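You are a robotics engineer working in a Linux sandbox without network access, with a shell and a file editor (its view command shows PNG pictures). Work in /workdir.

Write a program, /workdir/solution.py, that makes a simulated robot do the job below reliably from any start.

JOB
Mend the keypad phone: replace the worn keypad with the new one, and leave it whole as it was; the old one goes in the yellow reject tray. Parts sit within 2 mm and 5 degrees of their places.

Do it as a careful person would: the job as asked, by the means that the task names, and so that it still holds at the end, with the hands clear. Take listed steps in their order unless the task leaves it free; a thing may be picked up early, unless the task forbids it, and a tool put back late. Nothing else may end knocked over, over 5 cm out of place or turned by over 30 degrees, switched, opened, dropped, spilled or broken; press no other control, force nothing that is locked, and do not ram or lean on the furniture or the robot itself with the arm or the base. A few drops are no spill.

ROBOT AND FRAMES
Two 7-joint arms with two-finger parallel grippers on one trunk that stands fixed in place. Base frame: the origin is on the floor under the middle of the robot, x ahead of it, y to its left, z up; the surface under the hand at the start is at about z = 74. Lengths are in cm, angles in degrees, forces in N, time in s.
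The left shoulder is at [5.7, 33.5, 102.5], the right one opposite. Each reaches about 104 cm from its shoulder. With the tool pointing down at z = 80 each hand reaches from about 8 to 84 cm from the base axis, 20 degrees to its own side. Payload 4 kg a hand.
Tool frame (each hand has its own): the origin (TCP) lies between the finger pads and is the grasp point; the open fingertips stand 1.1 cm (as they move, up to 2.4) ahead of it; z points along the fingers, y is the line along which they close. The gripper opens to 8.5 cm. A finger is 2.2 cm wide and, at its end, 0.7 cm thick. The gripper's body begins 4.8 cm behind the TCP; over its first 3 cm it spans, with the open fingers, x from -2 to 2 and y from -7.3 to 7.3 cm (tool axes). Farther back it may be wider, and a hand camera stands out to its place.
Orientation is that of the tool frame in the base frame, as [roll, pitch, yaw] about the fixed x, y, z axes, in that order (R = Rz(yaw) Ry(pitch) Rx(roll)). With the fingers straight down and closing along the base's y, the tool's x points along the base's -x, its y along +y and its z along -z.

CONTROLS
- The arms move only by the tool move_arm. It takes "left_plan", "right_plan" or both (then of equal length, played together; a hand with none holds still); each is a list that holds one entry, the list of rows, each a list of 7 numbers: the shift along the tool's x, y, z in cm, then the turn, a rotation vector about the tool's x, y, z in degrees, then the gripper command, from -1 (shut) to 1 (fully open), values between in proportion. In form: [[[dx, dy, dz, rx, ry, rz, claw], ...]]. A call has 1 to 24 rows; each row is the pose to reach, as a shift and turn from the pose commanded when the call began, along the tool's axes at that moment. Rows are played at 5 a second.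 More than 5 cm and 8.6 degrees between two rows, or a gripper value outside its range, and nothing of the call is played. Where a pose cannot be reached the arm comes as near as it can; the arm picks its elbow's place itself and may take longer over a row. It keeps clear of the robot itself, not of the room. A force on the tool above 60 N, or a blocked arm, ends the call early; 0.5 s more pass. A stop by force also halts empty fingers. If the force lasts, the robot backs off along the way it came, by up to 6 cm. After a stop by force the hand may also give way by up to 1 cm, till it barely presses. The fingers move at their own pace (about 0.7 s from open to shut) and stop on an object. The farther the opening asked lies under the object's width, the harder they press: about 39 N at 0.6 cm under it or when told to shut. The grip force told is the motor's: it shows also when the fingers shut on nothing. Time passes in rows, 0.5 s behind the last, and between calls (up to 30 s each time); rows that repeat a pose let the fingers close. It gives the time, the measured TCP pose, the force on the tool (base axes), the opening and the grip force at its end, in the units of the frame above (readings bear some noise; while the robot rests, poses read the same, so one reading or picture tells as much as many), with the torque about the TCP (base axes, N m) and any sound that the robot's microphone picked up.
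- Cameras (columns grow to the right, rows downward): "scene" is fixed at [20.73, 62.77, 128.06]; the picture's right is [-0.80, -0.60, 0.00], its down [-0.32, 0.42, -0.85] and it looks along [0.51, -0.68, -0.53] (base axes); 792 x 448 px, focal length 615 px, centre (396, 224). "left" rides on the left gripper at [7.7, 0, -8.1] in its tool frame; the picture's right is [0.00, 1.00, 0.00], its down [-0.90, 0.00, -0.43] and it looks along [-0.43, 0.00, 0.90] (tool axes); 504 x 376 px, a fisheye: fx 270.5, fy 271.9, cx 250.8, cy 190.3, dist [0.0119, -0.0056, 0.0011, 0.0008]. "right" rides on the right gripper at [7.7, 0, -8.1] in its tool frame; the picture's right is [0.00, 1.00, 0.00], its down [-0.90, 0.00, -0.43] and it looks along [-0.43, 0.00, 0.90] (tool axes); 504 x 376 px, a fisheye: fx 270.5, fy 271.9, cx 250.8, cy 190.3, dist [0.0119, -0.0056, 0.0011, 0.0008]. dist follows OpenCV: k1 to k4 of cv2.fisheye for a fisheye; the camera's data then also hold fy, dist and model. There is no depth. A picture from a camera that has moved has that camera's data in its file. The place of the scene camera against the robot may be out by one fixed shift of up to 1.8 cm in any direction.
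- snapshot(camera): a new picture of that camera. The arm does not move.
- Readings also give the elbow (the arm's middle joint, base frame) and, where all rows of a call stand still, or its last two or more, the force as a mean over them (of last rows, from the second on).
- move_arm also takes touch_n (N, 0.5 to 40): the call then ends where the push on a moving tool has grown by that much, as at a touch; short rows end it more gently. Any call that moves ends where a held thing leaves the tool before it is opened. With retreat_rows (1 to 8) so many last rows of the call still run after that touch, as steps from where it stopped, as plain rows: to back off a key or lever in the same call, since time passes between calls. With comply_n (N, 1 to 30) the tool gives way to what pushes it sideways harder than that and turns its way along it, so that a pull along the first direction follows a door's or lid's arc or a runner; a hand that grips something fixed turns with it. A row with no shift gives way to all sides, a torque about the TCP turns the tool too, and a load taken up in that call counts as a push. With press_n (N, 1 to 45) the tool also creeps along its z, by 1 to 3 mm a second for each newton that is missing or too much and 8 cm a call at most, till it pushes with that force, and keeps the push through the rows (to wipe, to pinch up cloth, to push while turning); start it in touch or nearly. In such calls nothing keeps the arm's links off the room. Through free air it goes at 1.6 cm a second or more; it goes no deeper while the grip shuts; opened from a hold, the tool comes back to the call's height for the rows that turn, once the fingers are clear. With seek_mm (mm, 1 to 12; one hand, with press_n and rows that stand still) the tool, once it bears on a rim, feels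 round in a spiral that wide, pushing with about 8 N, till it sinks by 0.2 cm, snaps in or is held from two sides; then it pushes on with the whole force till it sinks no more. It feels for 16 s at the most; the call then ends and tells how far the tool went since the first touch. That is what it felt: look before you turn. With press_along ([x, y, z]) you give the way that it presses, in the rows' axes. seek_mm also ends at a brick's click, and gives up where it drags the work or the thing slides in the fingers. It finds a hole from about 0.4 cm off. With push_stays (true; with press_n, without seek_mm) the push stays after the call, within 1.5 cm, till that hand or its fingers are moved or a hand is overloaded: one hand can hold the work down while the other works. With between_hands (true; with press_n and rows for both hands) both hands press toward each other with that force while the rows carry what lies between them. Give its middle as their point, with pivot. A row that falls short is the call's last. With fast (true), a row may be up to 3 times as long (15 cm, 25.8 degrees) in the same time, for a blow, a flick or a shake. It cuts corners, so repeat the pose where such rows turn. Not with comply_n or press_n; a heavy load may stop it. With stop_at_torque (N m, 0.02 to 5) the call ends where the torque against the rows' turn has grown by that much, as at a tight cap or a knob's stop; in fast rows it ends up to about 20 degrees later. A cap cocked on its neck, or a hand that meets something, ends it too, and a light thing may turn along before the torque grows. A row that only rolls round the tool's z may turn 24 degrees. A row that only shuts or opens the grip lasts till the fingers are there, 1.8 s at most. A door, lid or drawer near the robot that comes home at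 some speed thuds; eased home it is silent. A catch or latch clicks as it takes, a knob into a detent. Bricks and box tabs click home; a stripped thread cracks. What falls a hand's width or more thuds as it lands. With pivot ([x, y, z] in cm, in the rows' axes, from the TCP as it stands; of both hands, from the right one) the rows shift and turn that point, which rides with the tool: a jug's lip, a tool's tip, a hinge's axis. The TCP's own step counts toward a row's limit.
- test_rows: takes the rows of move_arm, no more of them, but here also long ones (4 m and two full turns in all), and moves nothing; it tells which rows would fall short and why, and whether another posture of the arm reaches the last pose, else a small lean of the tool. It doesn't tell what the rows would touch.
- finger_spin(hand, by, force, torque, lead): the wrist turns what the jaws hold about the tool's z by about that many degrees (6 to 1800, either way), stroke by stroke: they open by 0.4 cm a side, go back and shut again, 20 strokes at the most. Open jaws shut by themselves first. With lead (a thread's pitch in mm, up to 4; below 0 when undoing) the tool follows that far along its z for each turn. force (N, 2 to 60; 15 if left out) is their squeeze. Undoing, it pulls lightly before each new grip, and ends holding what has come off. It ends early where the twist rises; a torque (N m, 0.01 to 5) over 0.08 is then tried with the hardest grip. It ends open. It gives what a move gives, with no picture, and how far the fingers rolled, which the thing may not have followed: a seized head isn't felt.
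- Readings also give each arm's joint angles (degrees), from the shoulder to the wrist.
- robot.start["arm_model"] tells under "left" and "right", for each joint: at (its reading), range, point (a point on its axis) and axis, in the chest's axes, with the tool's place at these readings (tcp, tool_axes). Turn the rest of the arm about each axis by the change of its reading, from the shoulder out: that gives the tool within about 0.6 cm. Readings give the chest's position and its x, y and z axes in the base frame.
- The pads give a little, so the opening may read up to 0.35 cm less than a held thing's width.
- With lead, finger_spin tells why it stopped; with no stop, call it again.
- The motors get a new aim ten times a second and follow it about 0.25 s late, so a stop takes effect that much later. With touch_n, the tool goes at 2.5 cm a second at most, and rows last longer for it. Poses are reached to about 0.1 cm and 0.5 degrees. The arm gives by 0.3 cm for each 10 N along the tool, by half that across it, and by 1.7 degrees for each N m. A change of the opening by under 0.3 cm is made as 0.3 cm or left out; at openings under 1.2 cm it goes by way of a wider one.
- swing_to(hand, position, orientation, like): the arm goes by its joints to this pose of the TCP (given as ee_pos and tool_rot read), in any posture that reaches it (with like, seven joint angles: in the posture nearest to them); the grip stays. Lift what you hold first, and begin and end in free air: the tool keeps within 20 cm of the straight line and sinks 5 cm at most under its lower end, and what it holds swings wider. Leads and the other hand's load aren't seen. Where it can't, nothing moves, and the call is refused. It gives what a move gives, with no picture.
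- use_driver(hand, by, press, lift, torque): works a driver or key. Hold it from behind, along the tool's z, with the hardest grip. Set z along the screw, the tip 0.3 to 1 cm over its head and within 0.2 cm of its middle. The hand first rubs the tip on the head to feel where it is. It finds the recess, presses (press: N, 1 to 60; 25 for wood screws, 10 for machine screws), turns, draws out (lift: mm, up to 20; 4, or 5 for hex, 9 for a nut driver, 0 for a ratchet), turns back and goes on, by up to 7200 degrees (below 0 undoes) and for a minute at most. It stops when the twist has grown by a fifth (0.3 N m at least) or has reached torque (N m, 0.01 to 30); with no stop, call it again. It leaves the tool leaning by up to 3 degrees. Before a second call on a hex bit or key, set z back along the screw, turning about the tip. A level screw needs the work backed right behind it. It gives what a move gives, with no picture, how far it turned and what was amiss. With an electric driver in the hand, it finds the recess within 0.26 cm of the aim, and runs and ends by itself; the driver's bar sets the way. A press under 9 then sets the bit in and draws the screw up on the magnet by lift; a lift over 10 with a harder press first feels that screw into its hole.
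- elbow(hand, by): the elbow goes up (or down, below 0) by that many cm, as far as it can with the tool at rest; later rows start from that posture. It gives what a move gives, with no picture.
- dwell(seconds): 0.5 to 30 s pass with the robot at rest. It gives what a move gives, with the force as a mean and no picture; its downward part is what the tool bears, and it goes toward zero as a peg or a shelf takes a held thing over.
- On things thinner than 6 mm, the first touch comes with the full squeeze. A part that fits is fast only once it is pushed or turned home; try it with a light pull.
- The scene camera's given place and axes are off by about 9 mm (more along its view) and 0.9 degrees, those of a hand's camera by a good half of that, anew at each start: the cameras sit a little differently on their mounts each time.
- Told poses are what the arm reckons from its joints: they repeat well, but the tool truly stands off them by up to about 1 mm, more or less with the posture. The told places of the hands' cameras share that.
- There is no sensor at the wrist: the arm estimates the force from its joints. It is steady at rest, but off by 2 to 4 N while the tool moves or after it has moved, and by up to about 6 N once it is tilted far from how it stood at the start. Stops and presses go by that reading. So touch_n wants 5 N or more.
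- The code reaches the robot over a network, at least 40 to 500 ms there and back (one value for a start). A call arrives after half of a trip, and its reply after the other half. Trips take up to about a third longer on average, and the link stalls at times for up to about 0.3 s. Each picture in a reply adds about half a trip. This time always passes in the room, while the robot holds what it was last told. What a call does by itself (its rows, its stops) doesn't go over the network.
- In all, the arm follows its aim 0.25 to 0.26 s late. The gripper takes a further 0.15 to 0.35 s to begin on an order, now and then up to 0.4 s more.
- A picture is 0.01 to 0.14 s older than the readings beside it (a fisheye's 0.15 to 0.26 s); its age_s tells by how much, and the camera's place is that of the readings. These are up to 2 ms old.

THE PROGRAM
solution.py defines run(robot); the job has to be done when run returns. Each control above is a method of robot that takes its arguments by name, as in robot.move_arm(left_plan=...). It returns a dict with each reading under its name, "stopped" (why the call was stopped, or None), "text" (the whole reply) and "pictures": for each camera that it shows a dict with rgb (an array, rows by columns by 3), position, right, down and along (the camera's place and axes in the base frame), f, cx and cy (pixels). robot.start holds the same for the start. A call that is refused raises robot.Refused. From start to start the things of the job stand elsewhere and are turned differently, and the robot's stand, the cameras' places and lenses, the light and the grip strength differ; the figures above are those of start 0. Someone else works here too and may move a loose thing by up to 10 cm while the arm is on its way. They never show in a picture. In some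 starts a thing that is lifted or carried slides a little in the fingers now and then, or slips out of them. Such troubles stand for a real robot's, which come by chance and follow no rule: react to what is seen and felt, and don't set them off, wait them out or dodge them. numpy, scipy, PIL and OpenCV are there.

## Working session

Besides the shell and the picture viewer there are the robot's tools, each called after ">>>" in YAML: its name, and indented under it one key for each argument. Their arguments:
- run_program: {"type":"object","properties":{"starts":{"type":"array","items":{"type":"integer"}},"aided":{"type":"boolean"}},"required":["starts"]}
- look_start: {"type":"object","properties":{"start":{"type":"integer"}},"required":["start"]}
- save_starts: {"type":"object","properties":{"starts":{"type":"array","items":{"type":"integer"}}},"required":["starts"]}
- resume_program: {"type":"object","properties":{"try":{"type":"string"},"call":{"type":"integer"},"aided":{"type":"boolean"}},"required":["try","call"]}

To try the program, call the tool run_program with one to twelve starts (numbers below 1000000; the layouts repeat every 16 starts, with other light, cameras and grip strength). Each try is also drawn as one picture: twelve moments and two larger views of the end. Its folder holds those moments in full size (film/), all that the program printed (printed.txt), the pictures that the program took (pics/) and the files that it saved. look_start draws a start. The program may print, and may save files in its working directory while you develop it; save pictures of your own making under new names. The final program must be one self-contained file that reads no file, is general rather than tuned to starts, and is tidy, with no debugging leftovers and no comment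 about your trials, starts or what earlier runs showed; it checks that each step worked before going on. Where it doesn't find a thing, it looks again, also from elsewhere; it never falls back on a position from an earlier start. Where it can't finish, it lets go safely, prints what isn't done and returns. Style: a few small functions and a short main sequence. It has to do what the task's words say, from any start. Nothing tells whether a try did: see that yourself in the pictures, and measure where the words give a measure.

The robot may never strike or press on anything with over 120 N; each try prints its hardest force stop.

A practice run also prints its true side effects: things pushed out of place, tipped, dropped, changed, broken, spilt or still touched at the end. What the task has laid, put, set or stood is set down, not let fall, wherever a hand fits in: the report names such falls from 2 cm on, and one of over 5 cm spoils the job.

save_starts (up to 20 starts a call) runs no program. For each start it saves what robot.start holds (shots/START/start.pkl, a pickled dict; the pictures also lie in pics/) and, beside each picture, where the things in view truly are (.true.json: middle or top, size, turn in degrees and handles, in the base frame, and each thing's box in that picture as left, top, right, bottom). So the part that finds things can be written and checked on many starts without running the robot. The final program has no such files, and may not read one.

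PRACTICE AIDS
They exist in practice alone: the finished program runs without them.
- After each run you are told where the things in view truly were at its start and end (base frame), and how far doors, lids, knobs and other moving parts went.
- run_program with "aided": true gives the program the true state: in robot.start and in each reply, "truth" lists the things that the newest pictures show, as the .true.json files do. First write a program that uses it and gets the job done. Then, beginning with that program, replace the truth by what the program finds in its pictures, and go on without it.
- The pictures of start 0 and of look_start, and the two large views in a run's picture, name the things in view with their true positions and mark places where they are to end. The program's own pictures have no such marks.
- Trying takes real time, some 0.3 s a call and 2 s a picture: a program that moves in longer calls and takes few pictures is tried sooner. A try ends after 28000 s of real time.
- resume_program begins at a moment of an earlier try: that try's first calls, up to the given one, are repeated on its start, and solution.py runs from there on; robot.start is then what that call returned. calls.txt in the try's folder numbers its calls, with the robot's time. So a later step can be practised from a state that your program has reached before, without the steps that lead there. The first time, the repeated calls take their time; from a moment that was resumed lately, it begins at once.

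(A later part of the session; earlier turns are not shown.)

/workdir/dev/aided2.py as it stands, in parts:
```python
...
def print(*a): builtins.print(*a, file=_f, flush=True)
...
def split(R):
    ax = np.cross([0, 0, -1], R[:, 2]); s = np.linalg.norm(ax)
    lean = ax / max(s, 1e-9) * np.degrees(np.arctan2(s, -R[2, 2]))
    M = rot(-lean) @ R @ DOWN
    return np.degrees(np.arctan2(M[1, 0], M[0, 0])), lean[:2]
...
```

```bash
cd /workdir; grep "LOST\|MOVED\|left the tool\|EXC\|TILT\|refused\|reach\|   at " runs/019_start*/log.txt | cut -c1-220; grep -c snap runs/019_start*/log.txt | tr '\n' ' '; grep -h swing runs/019_start{3,12,15}/log.txt; python - <<'E'
import glob,re,numpy as np
for f in sorted(glob.glob('runs/019_start*/log.txt')):
    for l in open(f):
        m=re.match(r'\s+inhand (.*) ([\d.]+) \[(.*)\] (\S+) (\S+) (\S+)',l)
        if m:
            d=np.array(m[3].split(),float)
            if (np.abs(d).max()>0.17 or abs(float(m[4])+90)>1 or float(m[5])>1) and 'tray' not in l: print(f[5:16],l.strip())
E
```

```text
runs/019_start15/log.txt:   !! 79.0 ['stopped in row 7 (left hand): the held thing left the tool; the commanded pose is now the measured one']
runs/019_start15/log.txt:   at [56.56  0.48 76.88]
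runs/019_start15/log.txt:   LOST slim battery 80.7 ([56.3, 0.5, 74.3], -90.0, 0)
runs/019_start22/log.txt:   !! 161.9 ['stopped in row 5 (right hand): the held thing left the tool; the commanded pose is now the measured one']
runs/019_start22/log.txt:   at [46.43 -8.5  81.62]
runs/019_start22/log.txt:   LOST circuit board 163.4 ([46.2, -8.6, 74.4], -94.0, 0)
runs/019_start8/log.txt:   !! 141.1 ['stopped in row 4 (right hand): the held thing left the tool; the commanded pose is now the measured one']
runs/019_start8/log.txt:   at [65.11 -0.72 81.88]
runs/019_start8/log.txt:   LOST new keypad 143.1 ([64.8, 2.2, 75.0], -91.0, 0)
runs/019_start10/log.txt:1 runs/019_start12/log.txt:1 runs/019_start13/log.txt:1 runs/019_start14/log.txt:1 runs/019_start15/log.txt:1 runs/019_start16/log.txt:1 runs/019_start17/log.txt:1 runs/019_start22/log.txt:1 runs/019_start3/log.txt:1 runs/019_start7/log.txt:1 runs/019_start8/log.txt:1 runs/019_start9/log.txt:1 swing right 4.3 [-65.9, 47.4, -100.4, 98.4, 46.4, 92.0, 142.7] None
swing left 19.5 [4.5, 44.4, -38.0, 65.7, 26.3, 78.1, 140.3] None
swing right 3.8 [-65.8, 47.1, -100.0, 98.2, 46.1, 91.9, 143.3] None
swing left 10.4 [20.4, 57.1, -30.9, 35.8, 25.5, 91.2, 142.0] None
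swing right 3.9 [-66.0, 47.3, -100.2, 98.1, 46.1, 91.8, 143.1] None
swing left 20.0 [9.6, 59.4, -39.6, 33.2, 33.6, 93.6, 149.8] None
019_start13 inhand park slim battery 75.2 [-0.02 -0.01  0.11] -90.0 3 3.41
019_start22 inhand lifted circuit board 174.5 [ 0.   -0.09  0.  ] -94.0 0 3.99
```

```bash
cd /workdir; cat > dev/data.py <<'E'
import pickle, glob, numpy as np, cv2
from scipy.spatial.transform import Rotation as Rot
def rot(v): return Rot.from_rotvec(v, degrees=True).as_matrix()
def frame(p, R=np.eye(3)):
    T = np.eye(4); T[:3, :3] = R; T[:3, 3] = p; return T
inv = np.linalg.inv
def runs(pat='0*'): return sorted(glob.glob(f'/workdir/runs/{pat}/log.pkl'))
def load(f): return pickle.load(open(f, 'rb'))
def campose(pic): return frame(pic['position'], np.array([pic['right'], pic['down'], pic['along']]).T)
def project(pic, C, P):
    q = (P - C[:3, 3]) @ C[:3, :3]
    r = np.hypot(q[..., 0], q[..., 1]) + 1e-9; th = np.arctan2(r, q[..., 2]); k = pic['dist']
    d = th * (1 + th**2 * (k[0] + th**2 * (k[1] + th**2 * (k[2] + th**2 * k[3]))))
    return np.stack([pic['f'] * d * q[..., 0] / r + pic['cx'], pic['fy'] * d * q[..., 1] / r + pic['cy']], -1)
def truepose(t):  # part frame: +x towards the base's -y end (ring / camera end)
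    return frame(t['centre'], rot([0, 0, t['yaw']]))
def ortho(pic, C, T, z, hx, hy, ppc):
    xs = np.arange(-hx, hx, 1 / ppc); ys = np.arange(hy, -hy, -1 / ppc)
    X, Y = np.meshgrid(xs, ys); P = np.stack([X, Y, np.full_like(X, z)], -1) @ T[:3, :3].T + T[:3, 3]
    uv = project(pic, C, P).astype(np.float32)
    return cv2.remap(pic['rgb'], uv[..., 0], uv[..., 1], cv2.INTER_CUBIC)
def grid(im, hx, hy, ppc):
    im = im.copy()
    for x in range(-int(hx), int(hx) + 1):
        for y in range(-int(hy), int(hy) + 1):
            cv2.drawMarker(im, (int((x + hx) * ppc), int((hy - y) * ppc)), (255, 0, 255), cv2.MARKER_CROSS, 11 if x == y == 0 else 5, 1)
    return im
def save(name, im): cv2.imwrite(f'/workdir/v/{name}.png', im[:, :, ::-1])
E
cd dev; python - <<'E'
from data import *
L=load('/workdir/runs/019_start14/log.pkl')
print([e['tag'] for e in L]); p=L[0]['pic']; print({k:v for k,v in p.items() if k!='rgb'})
print(L[0]['truth']['back shell']); print(L[0]['truth']['phone vice'])
for e in L[:6]: print((inv(e['tool'])@campose(e['pic'])).round(3)[:3].tolist())
ims=[]
for tag in ('at back shell','at slim battery','at circuit board','at worn keypad'):
    e=[x for x in L if x['tag']==tag][0]
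    ims.append(cv2.resize(e['pic']['rgb'][0:330,130:380],None,fx=2,fy=2,interpolation=cv2.INTER_CUBIC))
ims2=[]
for tag in ('seat back shell','seat slim battery','seat circuit board','seat new keypad'):
    e=[x for x in L if x['tag']==tag][0]
    ims2.append(cv2.resize(e['pic']['rgb'][0:330,130:380],None,fx=2,fy=2,interpolation=cv2.INTER_CUBIC))
save('a',np.vstack([np.hstack(ims),np.hstack(ims2)]))
E
```

```text
['overview', 'calib', 'calib', 'calib', 'calib', 'touch', 'over back shell', 'at back shell', 'gripped back shell', 'lifted back shell', 'park back shell', 'parked back shell', 'over slim battery', 'at slim battery', 'gripped slim battery', 'lifted slim battery', 'park slim battery', 'parked slim battery', 'over circuit board', 'at circuit board', 'gripped circuit board', 'lifted circuit board', 'park circuit board', 'parked circuit board', 'over worn keypad', 'at worn keypad', 'gripped worn keypad', 'lifted worn keypad', 'tray worn keypad', 'in tray', 'left tray', 'over new keypad', 'at new keypad', 'gripped new keypad', 'lifted new keypad', 'seat new keypad', 'seated new keypad', 'placed new keypad', 'over circuit board', 'at circuit board', 'gripped circuit board', 'lifted circuit board', 'seat circuit board', 'seated circuit board', 'placed circuit board', 'over slim battery', 'at slim battery', 'gripped slim battery', 'lifted slim battery', 'seat slim battery', 'seated slim battery', 'placed slim battery', 'over back shell', 'at back shell', 'gripped back shell', 'lifted back shell', 'seat back shell', 'seated back shell', 'placed back shell', 'end']
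{'position': array([ 55.7 ,   1.63, 103.59]), 'right': array([ 0.0027,  1.    , -0.0047]), 'down': array([ 9.018e-01, -5.000e-04,  4.322e-01]), 'along': array([ 0.4322, -0.0054, -0.9018]), 'f': 270.5, 'cx': 250.8, 'cy': 190.3, 'fy': 271.9, 'dist': array([ 0.0119, -0.0056,  0.0011,  0.0008]), 'model': 'fisheye', 'age_s': 0.214}
{'name': 'back shell', 'centre': [65.5, 1.5, 77.6], 'size': [11.2, 4.8, 1.6], 'yaw': -90.0, 'tilt': 0, 'foot_top_z': [76.8, 78.4]}
{'name': 'phone vice', 'centre': [65.5, 0.3, 75.7], 'size': [18.4, 8.0, 2.1], 'yaw': -90.0, 'tilt': 0, 'foot_top_z': [74.6, 76.7]}
[[0.001, -0.903, -0.431, 7.746], [1.0, 0.001, -0.001, 0.085], [0.001, -0.431, 0.903, -8.044]]
[[-0.0, -0.902, -0.431, 7.71], [1.0, -0.0, 0.0, 0.108], [-0.0, -0.431, 0.902, -8.05]]
[[-0.002, -0.903, -0.43, 7.651], [1.0, -0.001, -0.001, 0.113], [0.0, -0.43, 0.903, -8.013]]
[[-0.001, -0.903, -0.429, 7.566], [1.0, -0.001, -0.0, -0.012], [-0.0, -0.429, 0.903, -8.003]]
[[0.0, -0.903, -0.43, 7.562], [1.0, 0.001, -0.001, 0.059], [0.001, -0.43, 0.903, -8.007]]
[[-0.001, -0.903, -0.43, 7.59], [1.0, -0.001, -0.001, 0.051], [0.0, -0.43, 0.903, -8.01]]
```

View /workdir/v/a.png

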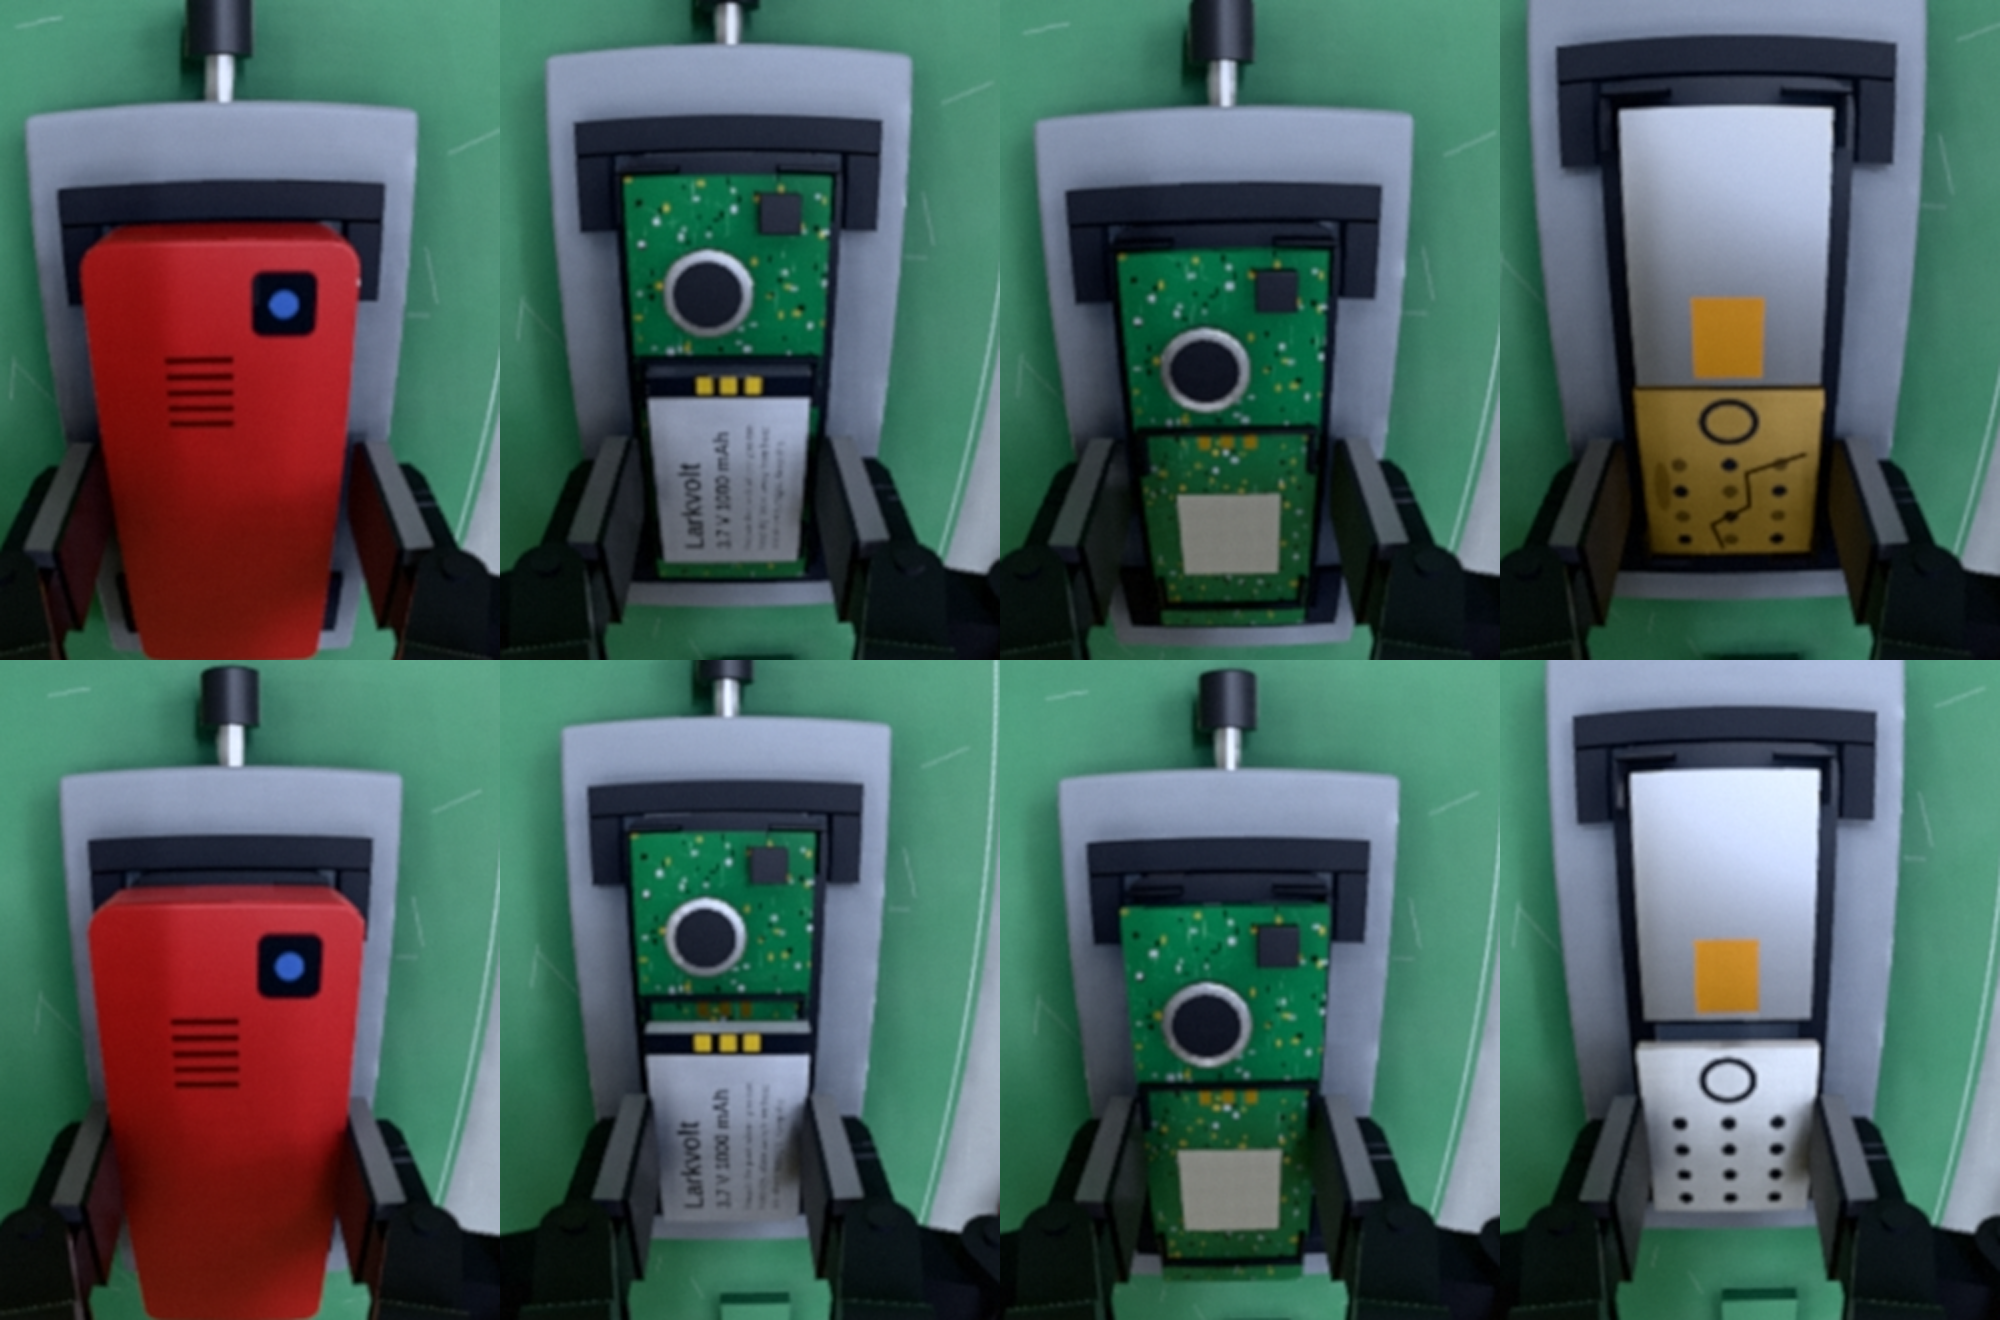

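```bash
cd /workdir/dev; python - <<'E'
from data import *
np.set_printoptions(precision=3,suppress=True,linewidth=200)
for f in runs('01[69]*'):
    L=load(f)
    t=[e for e in L if e['tag']=='touch']
    if not t: continue
    e=t[0]; T=e['tool']; C=campose(e['pic'])
    d=lambda e: campose(e['pic'])[:3,3]-(e['tool']@[7.7,0,-8.1,1])[:3]
    D=np.array([d(x) for x in L]); 
    g=[x for x in L if x['tag'].startswith(('lifted','seat ','park '))]
    # lateral offset of held part (truth) from told TCP
    lat=np.mean([x['truth'][x['tag'].split(' ',1)[1]]['centre'][0]-x['tool'][0,3] for x in g if x['tag'].split(' ',1)[1] in x['truth']]) if g else np.nan
    print(f.split('/')[-2], e['side'], 'touch z %.2f'%T[2,3], 'cam-tool', d(e), 'sd',D.std(0), 'held-x %.3f'%lat)
E
```

```text
016_start10 left touch z 80.85 cam-tool [-0.007  0.144 -0.087] sd [0.018 0.022 0.022] held-x 0.020
016_start11 left touch z 80.74 cam-tool [-0.048  0.13  -0.06 ] sd [0.018 0.02  0.024] held-x -0.051
016_start2 right touch z 80.84 cam-tool [0.111 0.016 0.003] sd [0.018 0.017 0.015] held-x -0.037
016_start3 left touch z 83.29 cam-tool [ 0.051  0.09  -0.013] sd [0.022 0.019 0.012] held-x nan
016_start4 right touch z 80.82 cam-tool [ 0.084 -0.14  -0.02 ] sd [0.016 0.015 0.014] held-x -0.033
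016_start5 left touch z 80.80 cam-tool [ 0.075  0.124 -0.086] sd [0.018 0.016 0.017] held-x 0.006
016_start6 right touch z 80.80 cam-tool [ 0.162 -0.008 -0.023] sd [0.019 0.02  0.015] held-x 0.007
016_start7 left touch z 80.75 cam-tool [ 0.083 -0.044 -0.073] sd [0.018 0.019 0.024] held-x 0.057
016_start8 right touch z 80.66 cam-tool [ 0.046 -0.126 -0.023] sd [0.019 0.019 0.013] held-x 0.060
016_start9 left touch z 80.69 cam-tool [ 0.022 -0.092 -0.073] sd [0.016 0.015 0.018] held-x -0.017
019_start10 left touch z 80.84 cam-tool [-0.01   0.096 -0.083] sd [0.021 0.018 0.017] held-x 0.022
019_start12 left touch z 80.83 cam-tool [-0.087  0.08  -0.08 ] sd [0.019 0.016 0.019] held-x -0.014
019_start13 right touch z 80.89 cam-tool [-0.084 -0.091  0.02 ] sd [0.02  0.047 0.029] held-x -0.007
019_start14 left touch z 80.81 cam-tool [-0.051  0.11  -0.09 ] sd [0.019 0.017 0.015] held-x -0.039
019_start15 left touch z 80.73 cam-tool [-0.045  0.08  -0.05 ] sd [0.019 0.019 0.021] held-x 0.009
019_start16 left touch z 80.80 cam-tool [ 0.084 -0.06  -0.07 ] sd [0.015 0.021 0.017] held-x -0.033
019_start17 right touch z 80.87 cam-tool [ 0.128  0.085 -0.009] sd [0.033 0.052 0.028] held-x 0.017
019_start22 right touch z 80.79 cam-tool [ 0.097 -0.09   0.   ] sd [0.015 0.016 0.019] held-x -0.026
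019_start3 left touch z 80.76 cam-tool [ 0.016  0.09  -0.03 ] sd [0.016 0.015 0.015] held-x 0.019
019_start7 left touch z 80.72 cam-tool [ 0.072 -0.006 -0.046] sd [0.019 0.017 0.02 ] held-x 0.025
019_start8 right touch z 80.65 cam-tool [ 0.058 -0.136 -0.003] sd [0.017 0.015 0.026] held-x 0.041
019_start9 left touch z 80.70 cam-tool [ 0.008 -0.1   -0.1  ] sd [0.018 0.015 0.016] held-x 0.026
```

```bash
cd /workdir/dev; python - <<'E'
from data import *
L=load('/workdir/runs/019_start14/log.pkl')
def get(tag,k=0): return [x for x in L if x['tag']==tag][k]
def o(tag,name,z,hx,hy,ppc=70,k=0):
    e=get(tag,k); T=truepose(e['truth'][name]); C=e['tool']@frame([7.7,0,-8.1],np.array([[0,1,0],[-.902,0,-.431],[-.431,0,.902]]).T)
    return grid(ortho(e['pic'],C,T,z,hx,hy,ppc),hx,hy,ppc)
a=np.hstack([o('over back shell','back shell',.8,6.5,3),o('over circuit board','circuit board',0,6.5,3,k=1)])
b=np.hstack([o('over slim battery','slim battery',.28,3.25,3,k=1),o('over new keypad','new keypad',.4,3.25,3),o('over worn keypad','worn keypad',.4,3.25,3),o('placed new keypad','new keypad',.4,3.25,3)])
e=get('over worn keypad'); c=o('over worn keypad','front shell',-.3,13,5,70)
w=min(a.shape[1],b.shape[1],c.shape[1])
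save('a',np.vstack([a[:,:w],b[:,:w],c[:,:w]]))
E
```

```text
(no output)
```

View /workdir/v/a.png

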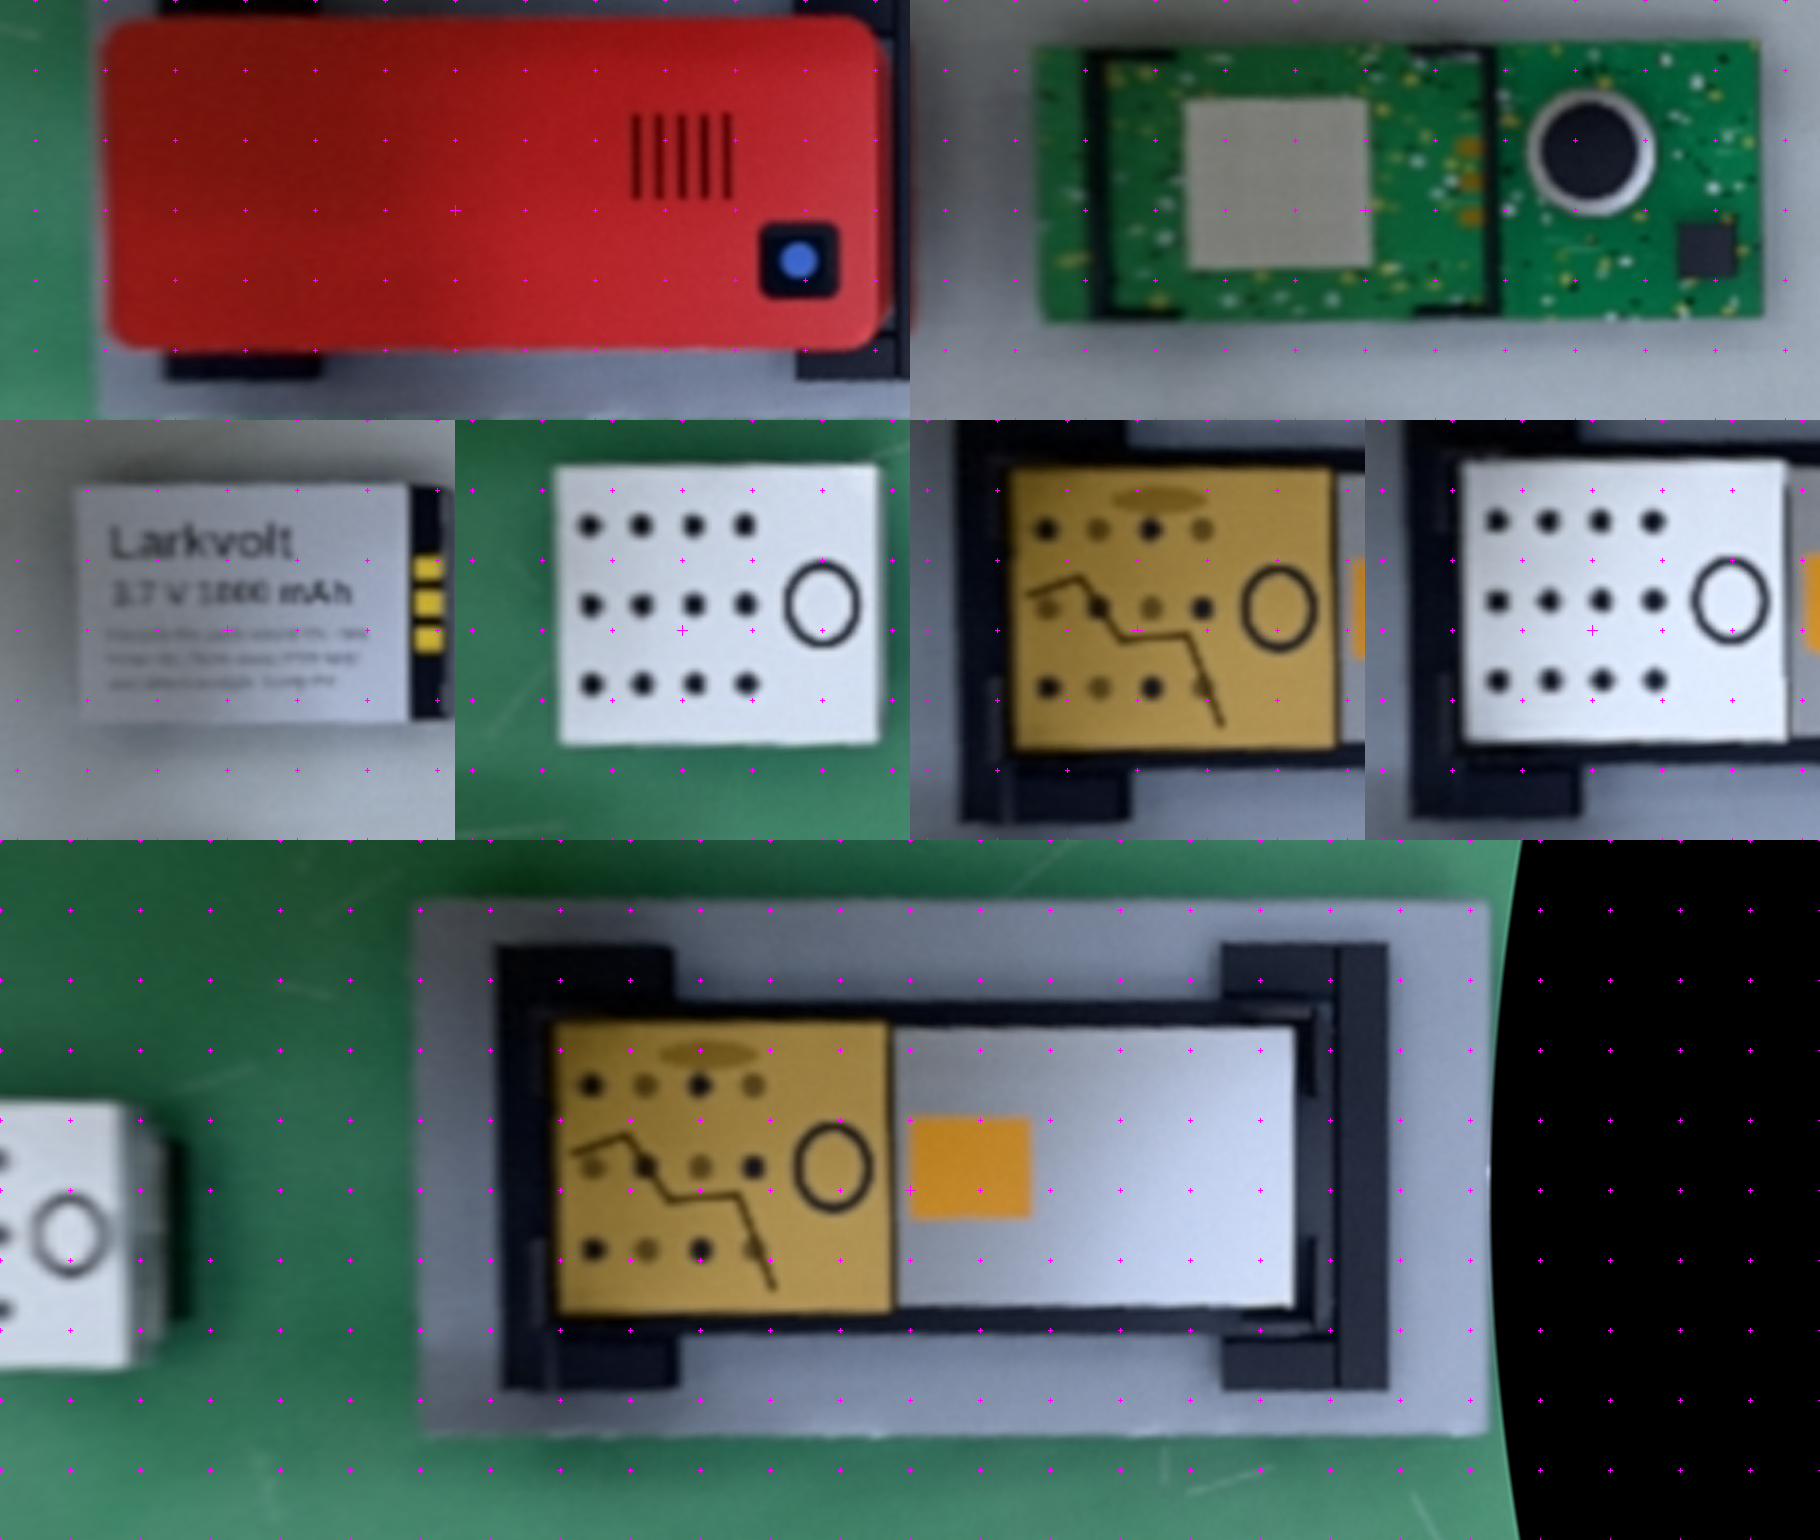

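```bash
cd /workdir/dev; cat > vis.py <<'E'
import cv2
import numpy as np
from numpy.linalg import inv, norm
from scipy.spatial.transform import Rotation

def rot(vector): return Rotation.from_rotvec(vector, degrees=True).as_matrix()
def pose(position, rotation=np.eye(3)):
    T = np.eye(4); T[:3, :3], T[:3, 3] = rotation, position
    return T
def nudged(T, step): return T @ pose(step[:3], rot(step[3:6]))
def apply(T, points): return points @ T[:3, :3].T + T[:3, 3]

BLACK, WHITE, GREY, RED = (.1, .1, .12), (.9, .9, .9), (.6, .6, .63), (.7, .12, .1)
GREEN, GOLD, BLUE, BROWN = (.1, .5, .25), (.8, .65, .15), (.25, .4, .8), (.65, .5, .2)
# kind, x, y, half x, half y, z, colour
def keypad(colour):
    return [('box', 0, 0, 2.3, 2.0, .4, colour), ('disc', 1.5, 0, .55, .62, .4, BLACK), ('disc', 1.5, 0, .42, .49, .4, colour),
            *[('disc', -1.81 + .737 * i, y, .17, .17, .4, BLACK) for i in range(4) for y in (-1.14, 0, 1.14)]]
SHAPES = {
 'new keypad': keypad(WHITE), 'worn keypad': keypad(BROWN),
 'back shell': [('box', 0, 0, 5.58, 2.39, .8, RED), ('box', 4.41, -1.1, .57, .54, .8, BLACK), ('disc', 4.41, -1.1, .26, .26, .8, BLUE),
                *[('box', 2.08 + .328 * i, .38, .06, .6, .8, (.3, .05, .05)) for i in range(5)]],
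 'circuit board': [('box', 0, 0, 5.2, 2.0, 0, GREEN), ('box', -1.72, 0, 1.31, 1.21, 0, GREY), ('disc', 2.73, .42, .9, .9, .3, WHITE),
                   ('disc', 2.73, .42, .7, .7, .3, BLACK), ('box', 4.39, -.98, .4, .4, .3, BLACK),
                   ('bar', 1.35, 0, .12, 1.9, .3, BLACK), ('bar', -4.2, 0, .12, 1.9, .3, BLACK)],
 'slim battery': [('box', 0, 0, 2.65, 1.7, .28, GREY), ('box', 2.375, 0, .275, 1.7, .28, BLACK),
                  *[('box', 2.38, y, .2, .17, .28, GOLD) for y in (-.5, 0, .5)]],
 'phone vice': [('box', 0, 0, 8, 4, -1.7, GREY), ('box', 5.14, 0, 1.2, 3.18, -.9, BLACK), ('box', -5.14, 0, 1.2, 3.18, -.9, BLACK),
                ('bar', 0, 0, 5.55, 2.45, -.8, BLACK)],
}
class Model:
    def __init__(self, shapes):
        self.shapes = shapes
        points, normals, contrasts, owner = [], [], [], []
        for k, (kind, x, y, a, b, z, colour) in enumerate(shapes):
            if kind == 'bar': continue
            if kind == 'disc':
                t = np.linspace(0, 2 * np.pi, max(8, int(15 * (a + b))), endpoint=False)
                n = np.c_[np.cos(t), np.sin(t)]; p = n * (a, b)
            else:
                u, v = [np.linspace(-1, 1, 2 * max(2, int(7 * h)) + 1)[1::2] * (h - min(.1 * h + .05, h / 2)) for h in (a, b)]
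                p = np.vstack([np.c_[u, s * b + 0 * u] for s in (1, -1)] + [np.c_[s * a + 0 * v, v] for s in (1, -1)])
                n = np.repeat([(0, 1), (0, -1), (1, 0), (-1, 0)], [len(u), len(u), len(v), len(v)], 0).astype(float)
            p = p + (x, y)
            inner, outer = self.paint(p - .03 * n), self.paint(p + .03 * n)
            keep = np.all(inner == colour, 1) & np.any(inner != outer, 1)
            points.append(np.c_[p, np.full(len(p), z)][keep]); normals.append(np.c_[n, np.zeros(len(n))][keep])
            contrasts.append((outer - inner)[keep]); owner += [k] * keep.sum()
        self.points, self.normals, c, self.owner = np.vstack(points), np.vstack(normals), np.vstack(contrasts), np.array(owner)
        self.contrast = c / norm(c, axis=1, keepdims=True)
    def paint(self, xy):
        out = np.full((*xy.shape[:-1], 3), np.nan)
        for kind, x, y, a, b, _, colour in self.shapes:
            d = np.abs(xy - (x, y)) / (a, b)
            out[(norm(d, axis=-1) if kind == 'disc' else d.max(-1)) <= 1] = colour
        return out
class View:
    def __init__(self, picture, camera):
        self.p, self.camera = picture, camera
        self.image = picture['rgb'].astype(np.float32) / 255
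    def project(self, points, T):
        p, q = self.p, apply(inv(self.camera) @ T, points)
        r = np.hypot(q[..., :1], q[..., 1:2]) + 1e-9
        angle = np.arctan2(r, q[..., 2:])
        radius = angle * np.polyval([*p['dist'][::-1], 1], angle ** 2)
        return q[..., :2] / r * radius * (p['f'], p['fy']) + (p['cx'], p['cy'])
    def sample(self, uv):
        uv = uv.astype(np.float32)
        return cv2.remap(self.image, uv[..., 0], uv[..., 1], cv2.INTER_CUBIC, borderMode=cv2.BORDER_REPLICATE)
    def edges(self, model, T, reach):
        """for each edge point: pixel found, image normal, found flag"""
        uv = self.project(model.points, T)
        t = self.project(model.points + .01 * np.cross([0, 0, 1], model.normals), T) - uv
        t /= norm(t, axis=1, keepdims=True); n = np.c_[-t[:, 1], t[:, 0]]
        s = np.arange(-reach - 1, reach + 1.01, .25)
        line = uv[:, None] + s[:, None] * n[:, None]
        profile = sum(self.sample(line + k * t[:, None]) for k in (-1, 0, 1)) / 3
        g = profile[:, 6:] - profile[:, :-6]; s = s[3:-3]
        response = np.where(np.isnan(model.contrast[:, :1]), norm(g, axis=2), np.einsum('ijk,ik->ij', g, np.nan_to_num(model.contrast)))
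        mid = response[:, 1:-1]
        peak = (mid >= response[:, :-2]) & (mid > response[:, 2:])
        score = peak * mid * np.exp(-(s[1:-1] / reach) ** 2)
        k, i = score.argmax(1) + 1, np.arange(len(uv))
        a, b, c = response[i, k - 1], response[i, k], response[i, k + 1]
        offset = s[k] + .25 * (a - c) / np.minimum(2 * (a - 2 * b + c), -1e-6)
        inside = np.all((uv > 3) & (uv < np.array(self.image.shape[1::-1]) - 4), 1)
        good = inside & (score.max(1) > 0) & (b > .015 + .06 * profile.mean((1, 2)))
        return uv + (good * offset)[:, None] * n, n, good, inside

def solve(residuals, count, scale, prior):
    x = np.zeros(count)
    for _ in range(3):
        r = residuals(x)
        J = np.stack([residuals(x + 1e-3 * e) - r for e in np.eye(count)], 1) / 1e-3
        w = 1 / (1 + (r / scale) ** 2)
        x = x - np.linalg.solve(J.T @ (w[:, None] * J) + np.diag(prior), J.T @ (w * r) + prior * x)
    return x
def misfit(view, model, T, found):
    uv, n, good, _ = found
    return np.sum((view.project(model.points, T) - uv) * n, 1)[good]
def refine(view, model, T, reaches=(6, 4, 3, 2, 2), prior=np.full(6, 1e-2)):
    for reach in reaches:
        found = view.edges(model, T, reach)
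        T = nudged(T, solve(lambda x: misfit(view, model, nudged(T, x), found), 6, reach / 5, prior))
    r = misfit(view, model, T, found)
    return T, np.sum(np.abs(r) < .6) / max(found[3].sum(), 1)
MOUNT = pose([7.7, 0, -8.1], np.array([[0, 1, 0], [-.9023, 0, -.4311], [-.4311, 0, .9023]]).T)
E
cat > show.py <<'E'
from vis import *
def draw(view, model, T, scale=3, box=None, reach=2):
    im = cv2.resize(view.p['rgb'], None, fx=scale, fy=scale, interpolation=cv2.INTER_CUBIC)
    f = view.edges(model, T, reach); uv = view.project(model.points, T); r = np.abs(np.sum((uv - f[0]) * f[1], 1))
    for p, g, e in zip(uv, f[2], r):
        cv2.circle(im, tuple(int(v) for v in ((p + .5) * scale - .5) * 16), 20, (0, 255, 255) if g and e < .6 else (255, 0, 255) if g else (255, 128, 0), -1, cv2.LINE_AA, 4)
    if box: 
        c = np.clip(((uv.min(0) + uv.max(0)) / 2 * scale).astype(int) - np.array(box) // 2, 0, np.array(im.shape[1::-1]) - box)
        im = im[c[1]:c[1] + box[1], c[0]:c[0] + box[0]]
    return im
def mont(ims, cols):
    ims = list(ims)
    while len(ims) % cols: ims.append(0 * ims[0])
    return np.vstack([np.hstack(ims[k:k + cols]) for k in range(0, len(ims), cols)])
E
python - <<'E'
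from show import *
import data,time
np.set_printoptions(precision=2,suppress=True)
L=data.load('/workdir/runs/019_start14/log.pkl')
MO={k:Model(v) for k,v in SHAPES.items()}
print({k:len(m.points) for k,m in MO.items()})
ims=[]
for tag,name,k in (('over back shell','back shell',0),('over back shell','phone vice',0),('over circuit board','circuit board',1),('over slim battery','slim battery',1),('over new keypad','new keypad',0),('over worn keypad','worn keypad',0)):
    e=[x for x in L if x['tag']==tag][k]; v=View(e['pic'],e['tool']@MOUNT)
    T0=data.truepose(e['truth'][name if 'vice' not in name else 'back shell'])
    t=time.time(); T,q=refine(v,MO[name],nudged(T0,[.5,.38,0,0,0,0]))
    D=inv(T0)@T; print(name,D[:3,3],Rotation.from_matrix(D[:3,:3]).as_rotvec(degrees=True),q,time.time()-t)
    ims.append(draw(v,MO[name],T,3,(600,800)))
data.save('a',mont(ims,3))
E
```

```text
{'new keypad': 186, 'worn keypad': 186, 'back shell': 190, 'circuit board': 190, 'slim battery': 95, 'phone vice': 248}
back shell [ 0.47  0.4  -0.1 ] [ 1.58 -0.11  0.1 ] 0.8736842105263158 0.01670241355895996
phone vice [0.54 0.38 0.21] [ 0.87 -0.2   0.2 ] 0.657258064516129 0.014931440353393555
circuit board [ 0.49  0.4  -0.13] [0.78 1.44 0.4 ] 0.7157894736842105 0.011014461517333984
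slim battery [ 0.47  0.39 -0.04] [ 1.55 -0.53  0.15] 0.8 0.009350061416625977
new keypad [ 0.47  0.37 -0.06] [ 0.49 -0.46  0.07] 0.9193548387096774 0.014876604080200195
worn keypad [ 0.48  0.31 -0.07] [ 0.24 -0.33  0.12] 0.9086021505376344 0.016524076461791992
```

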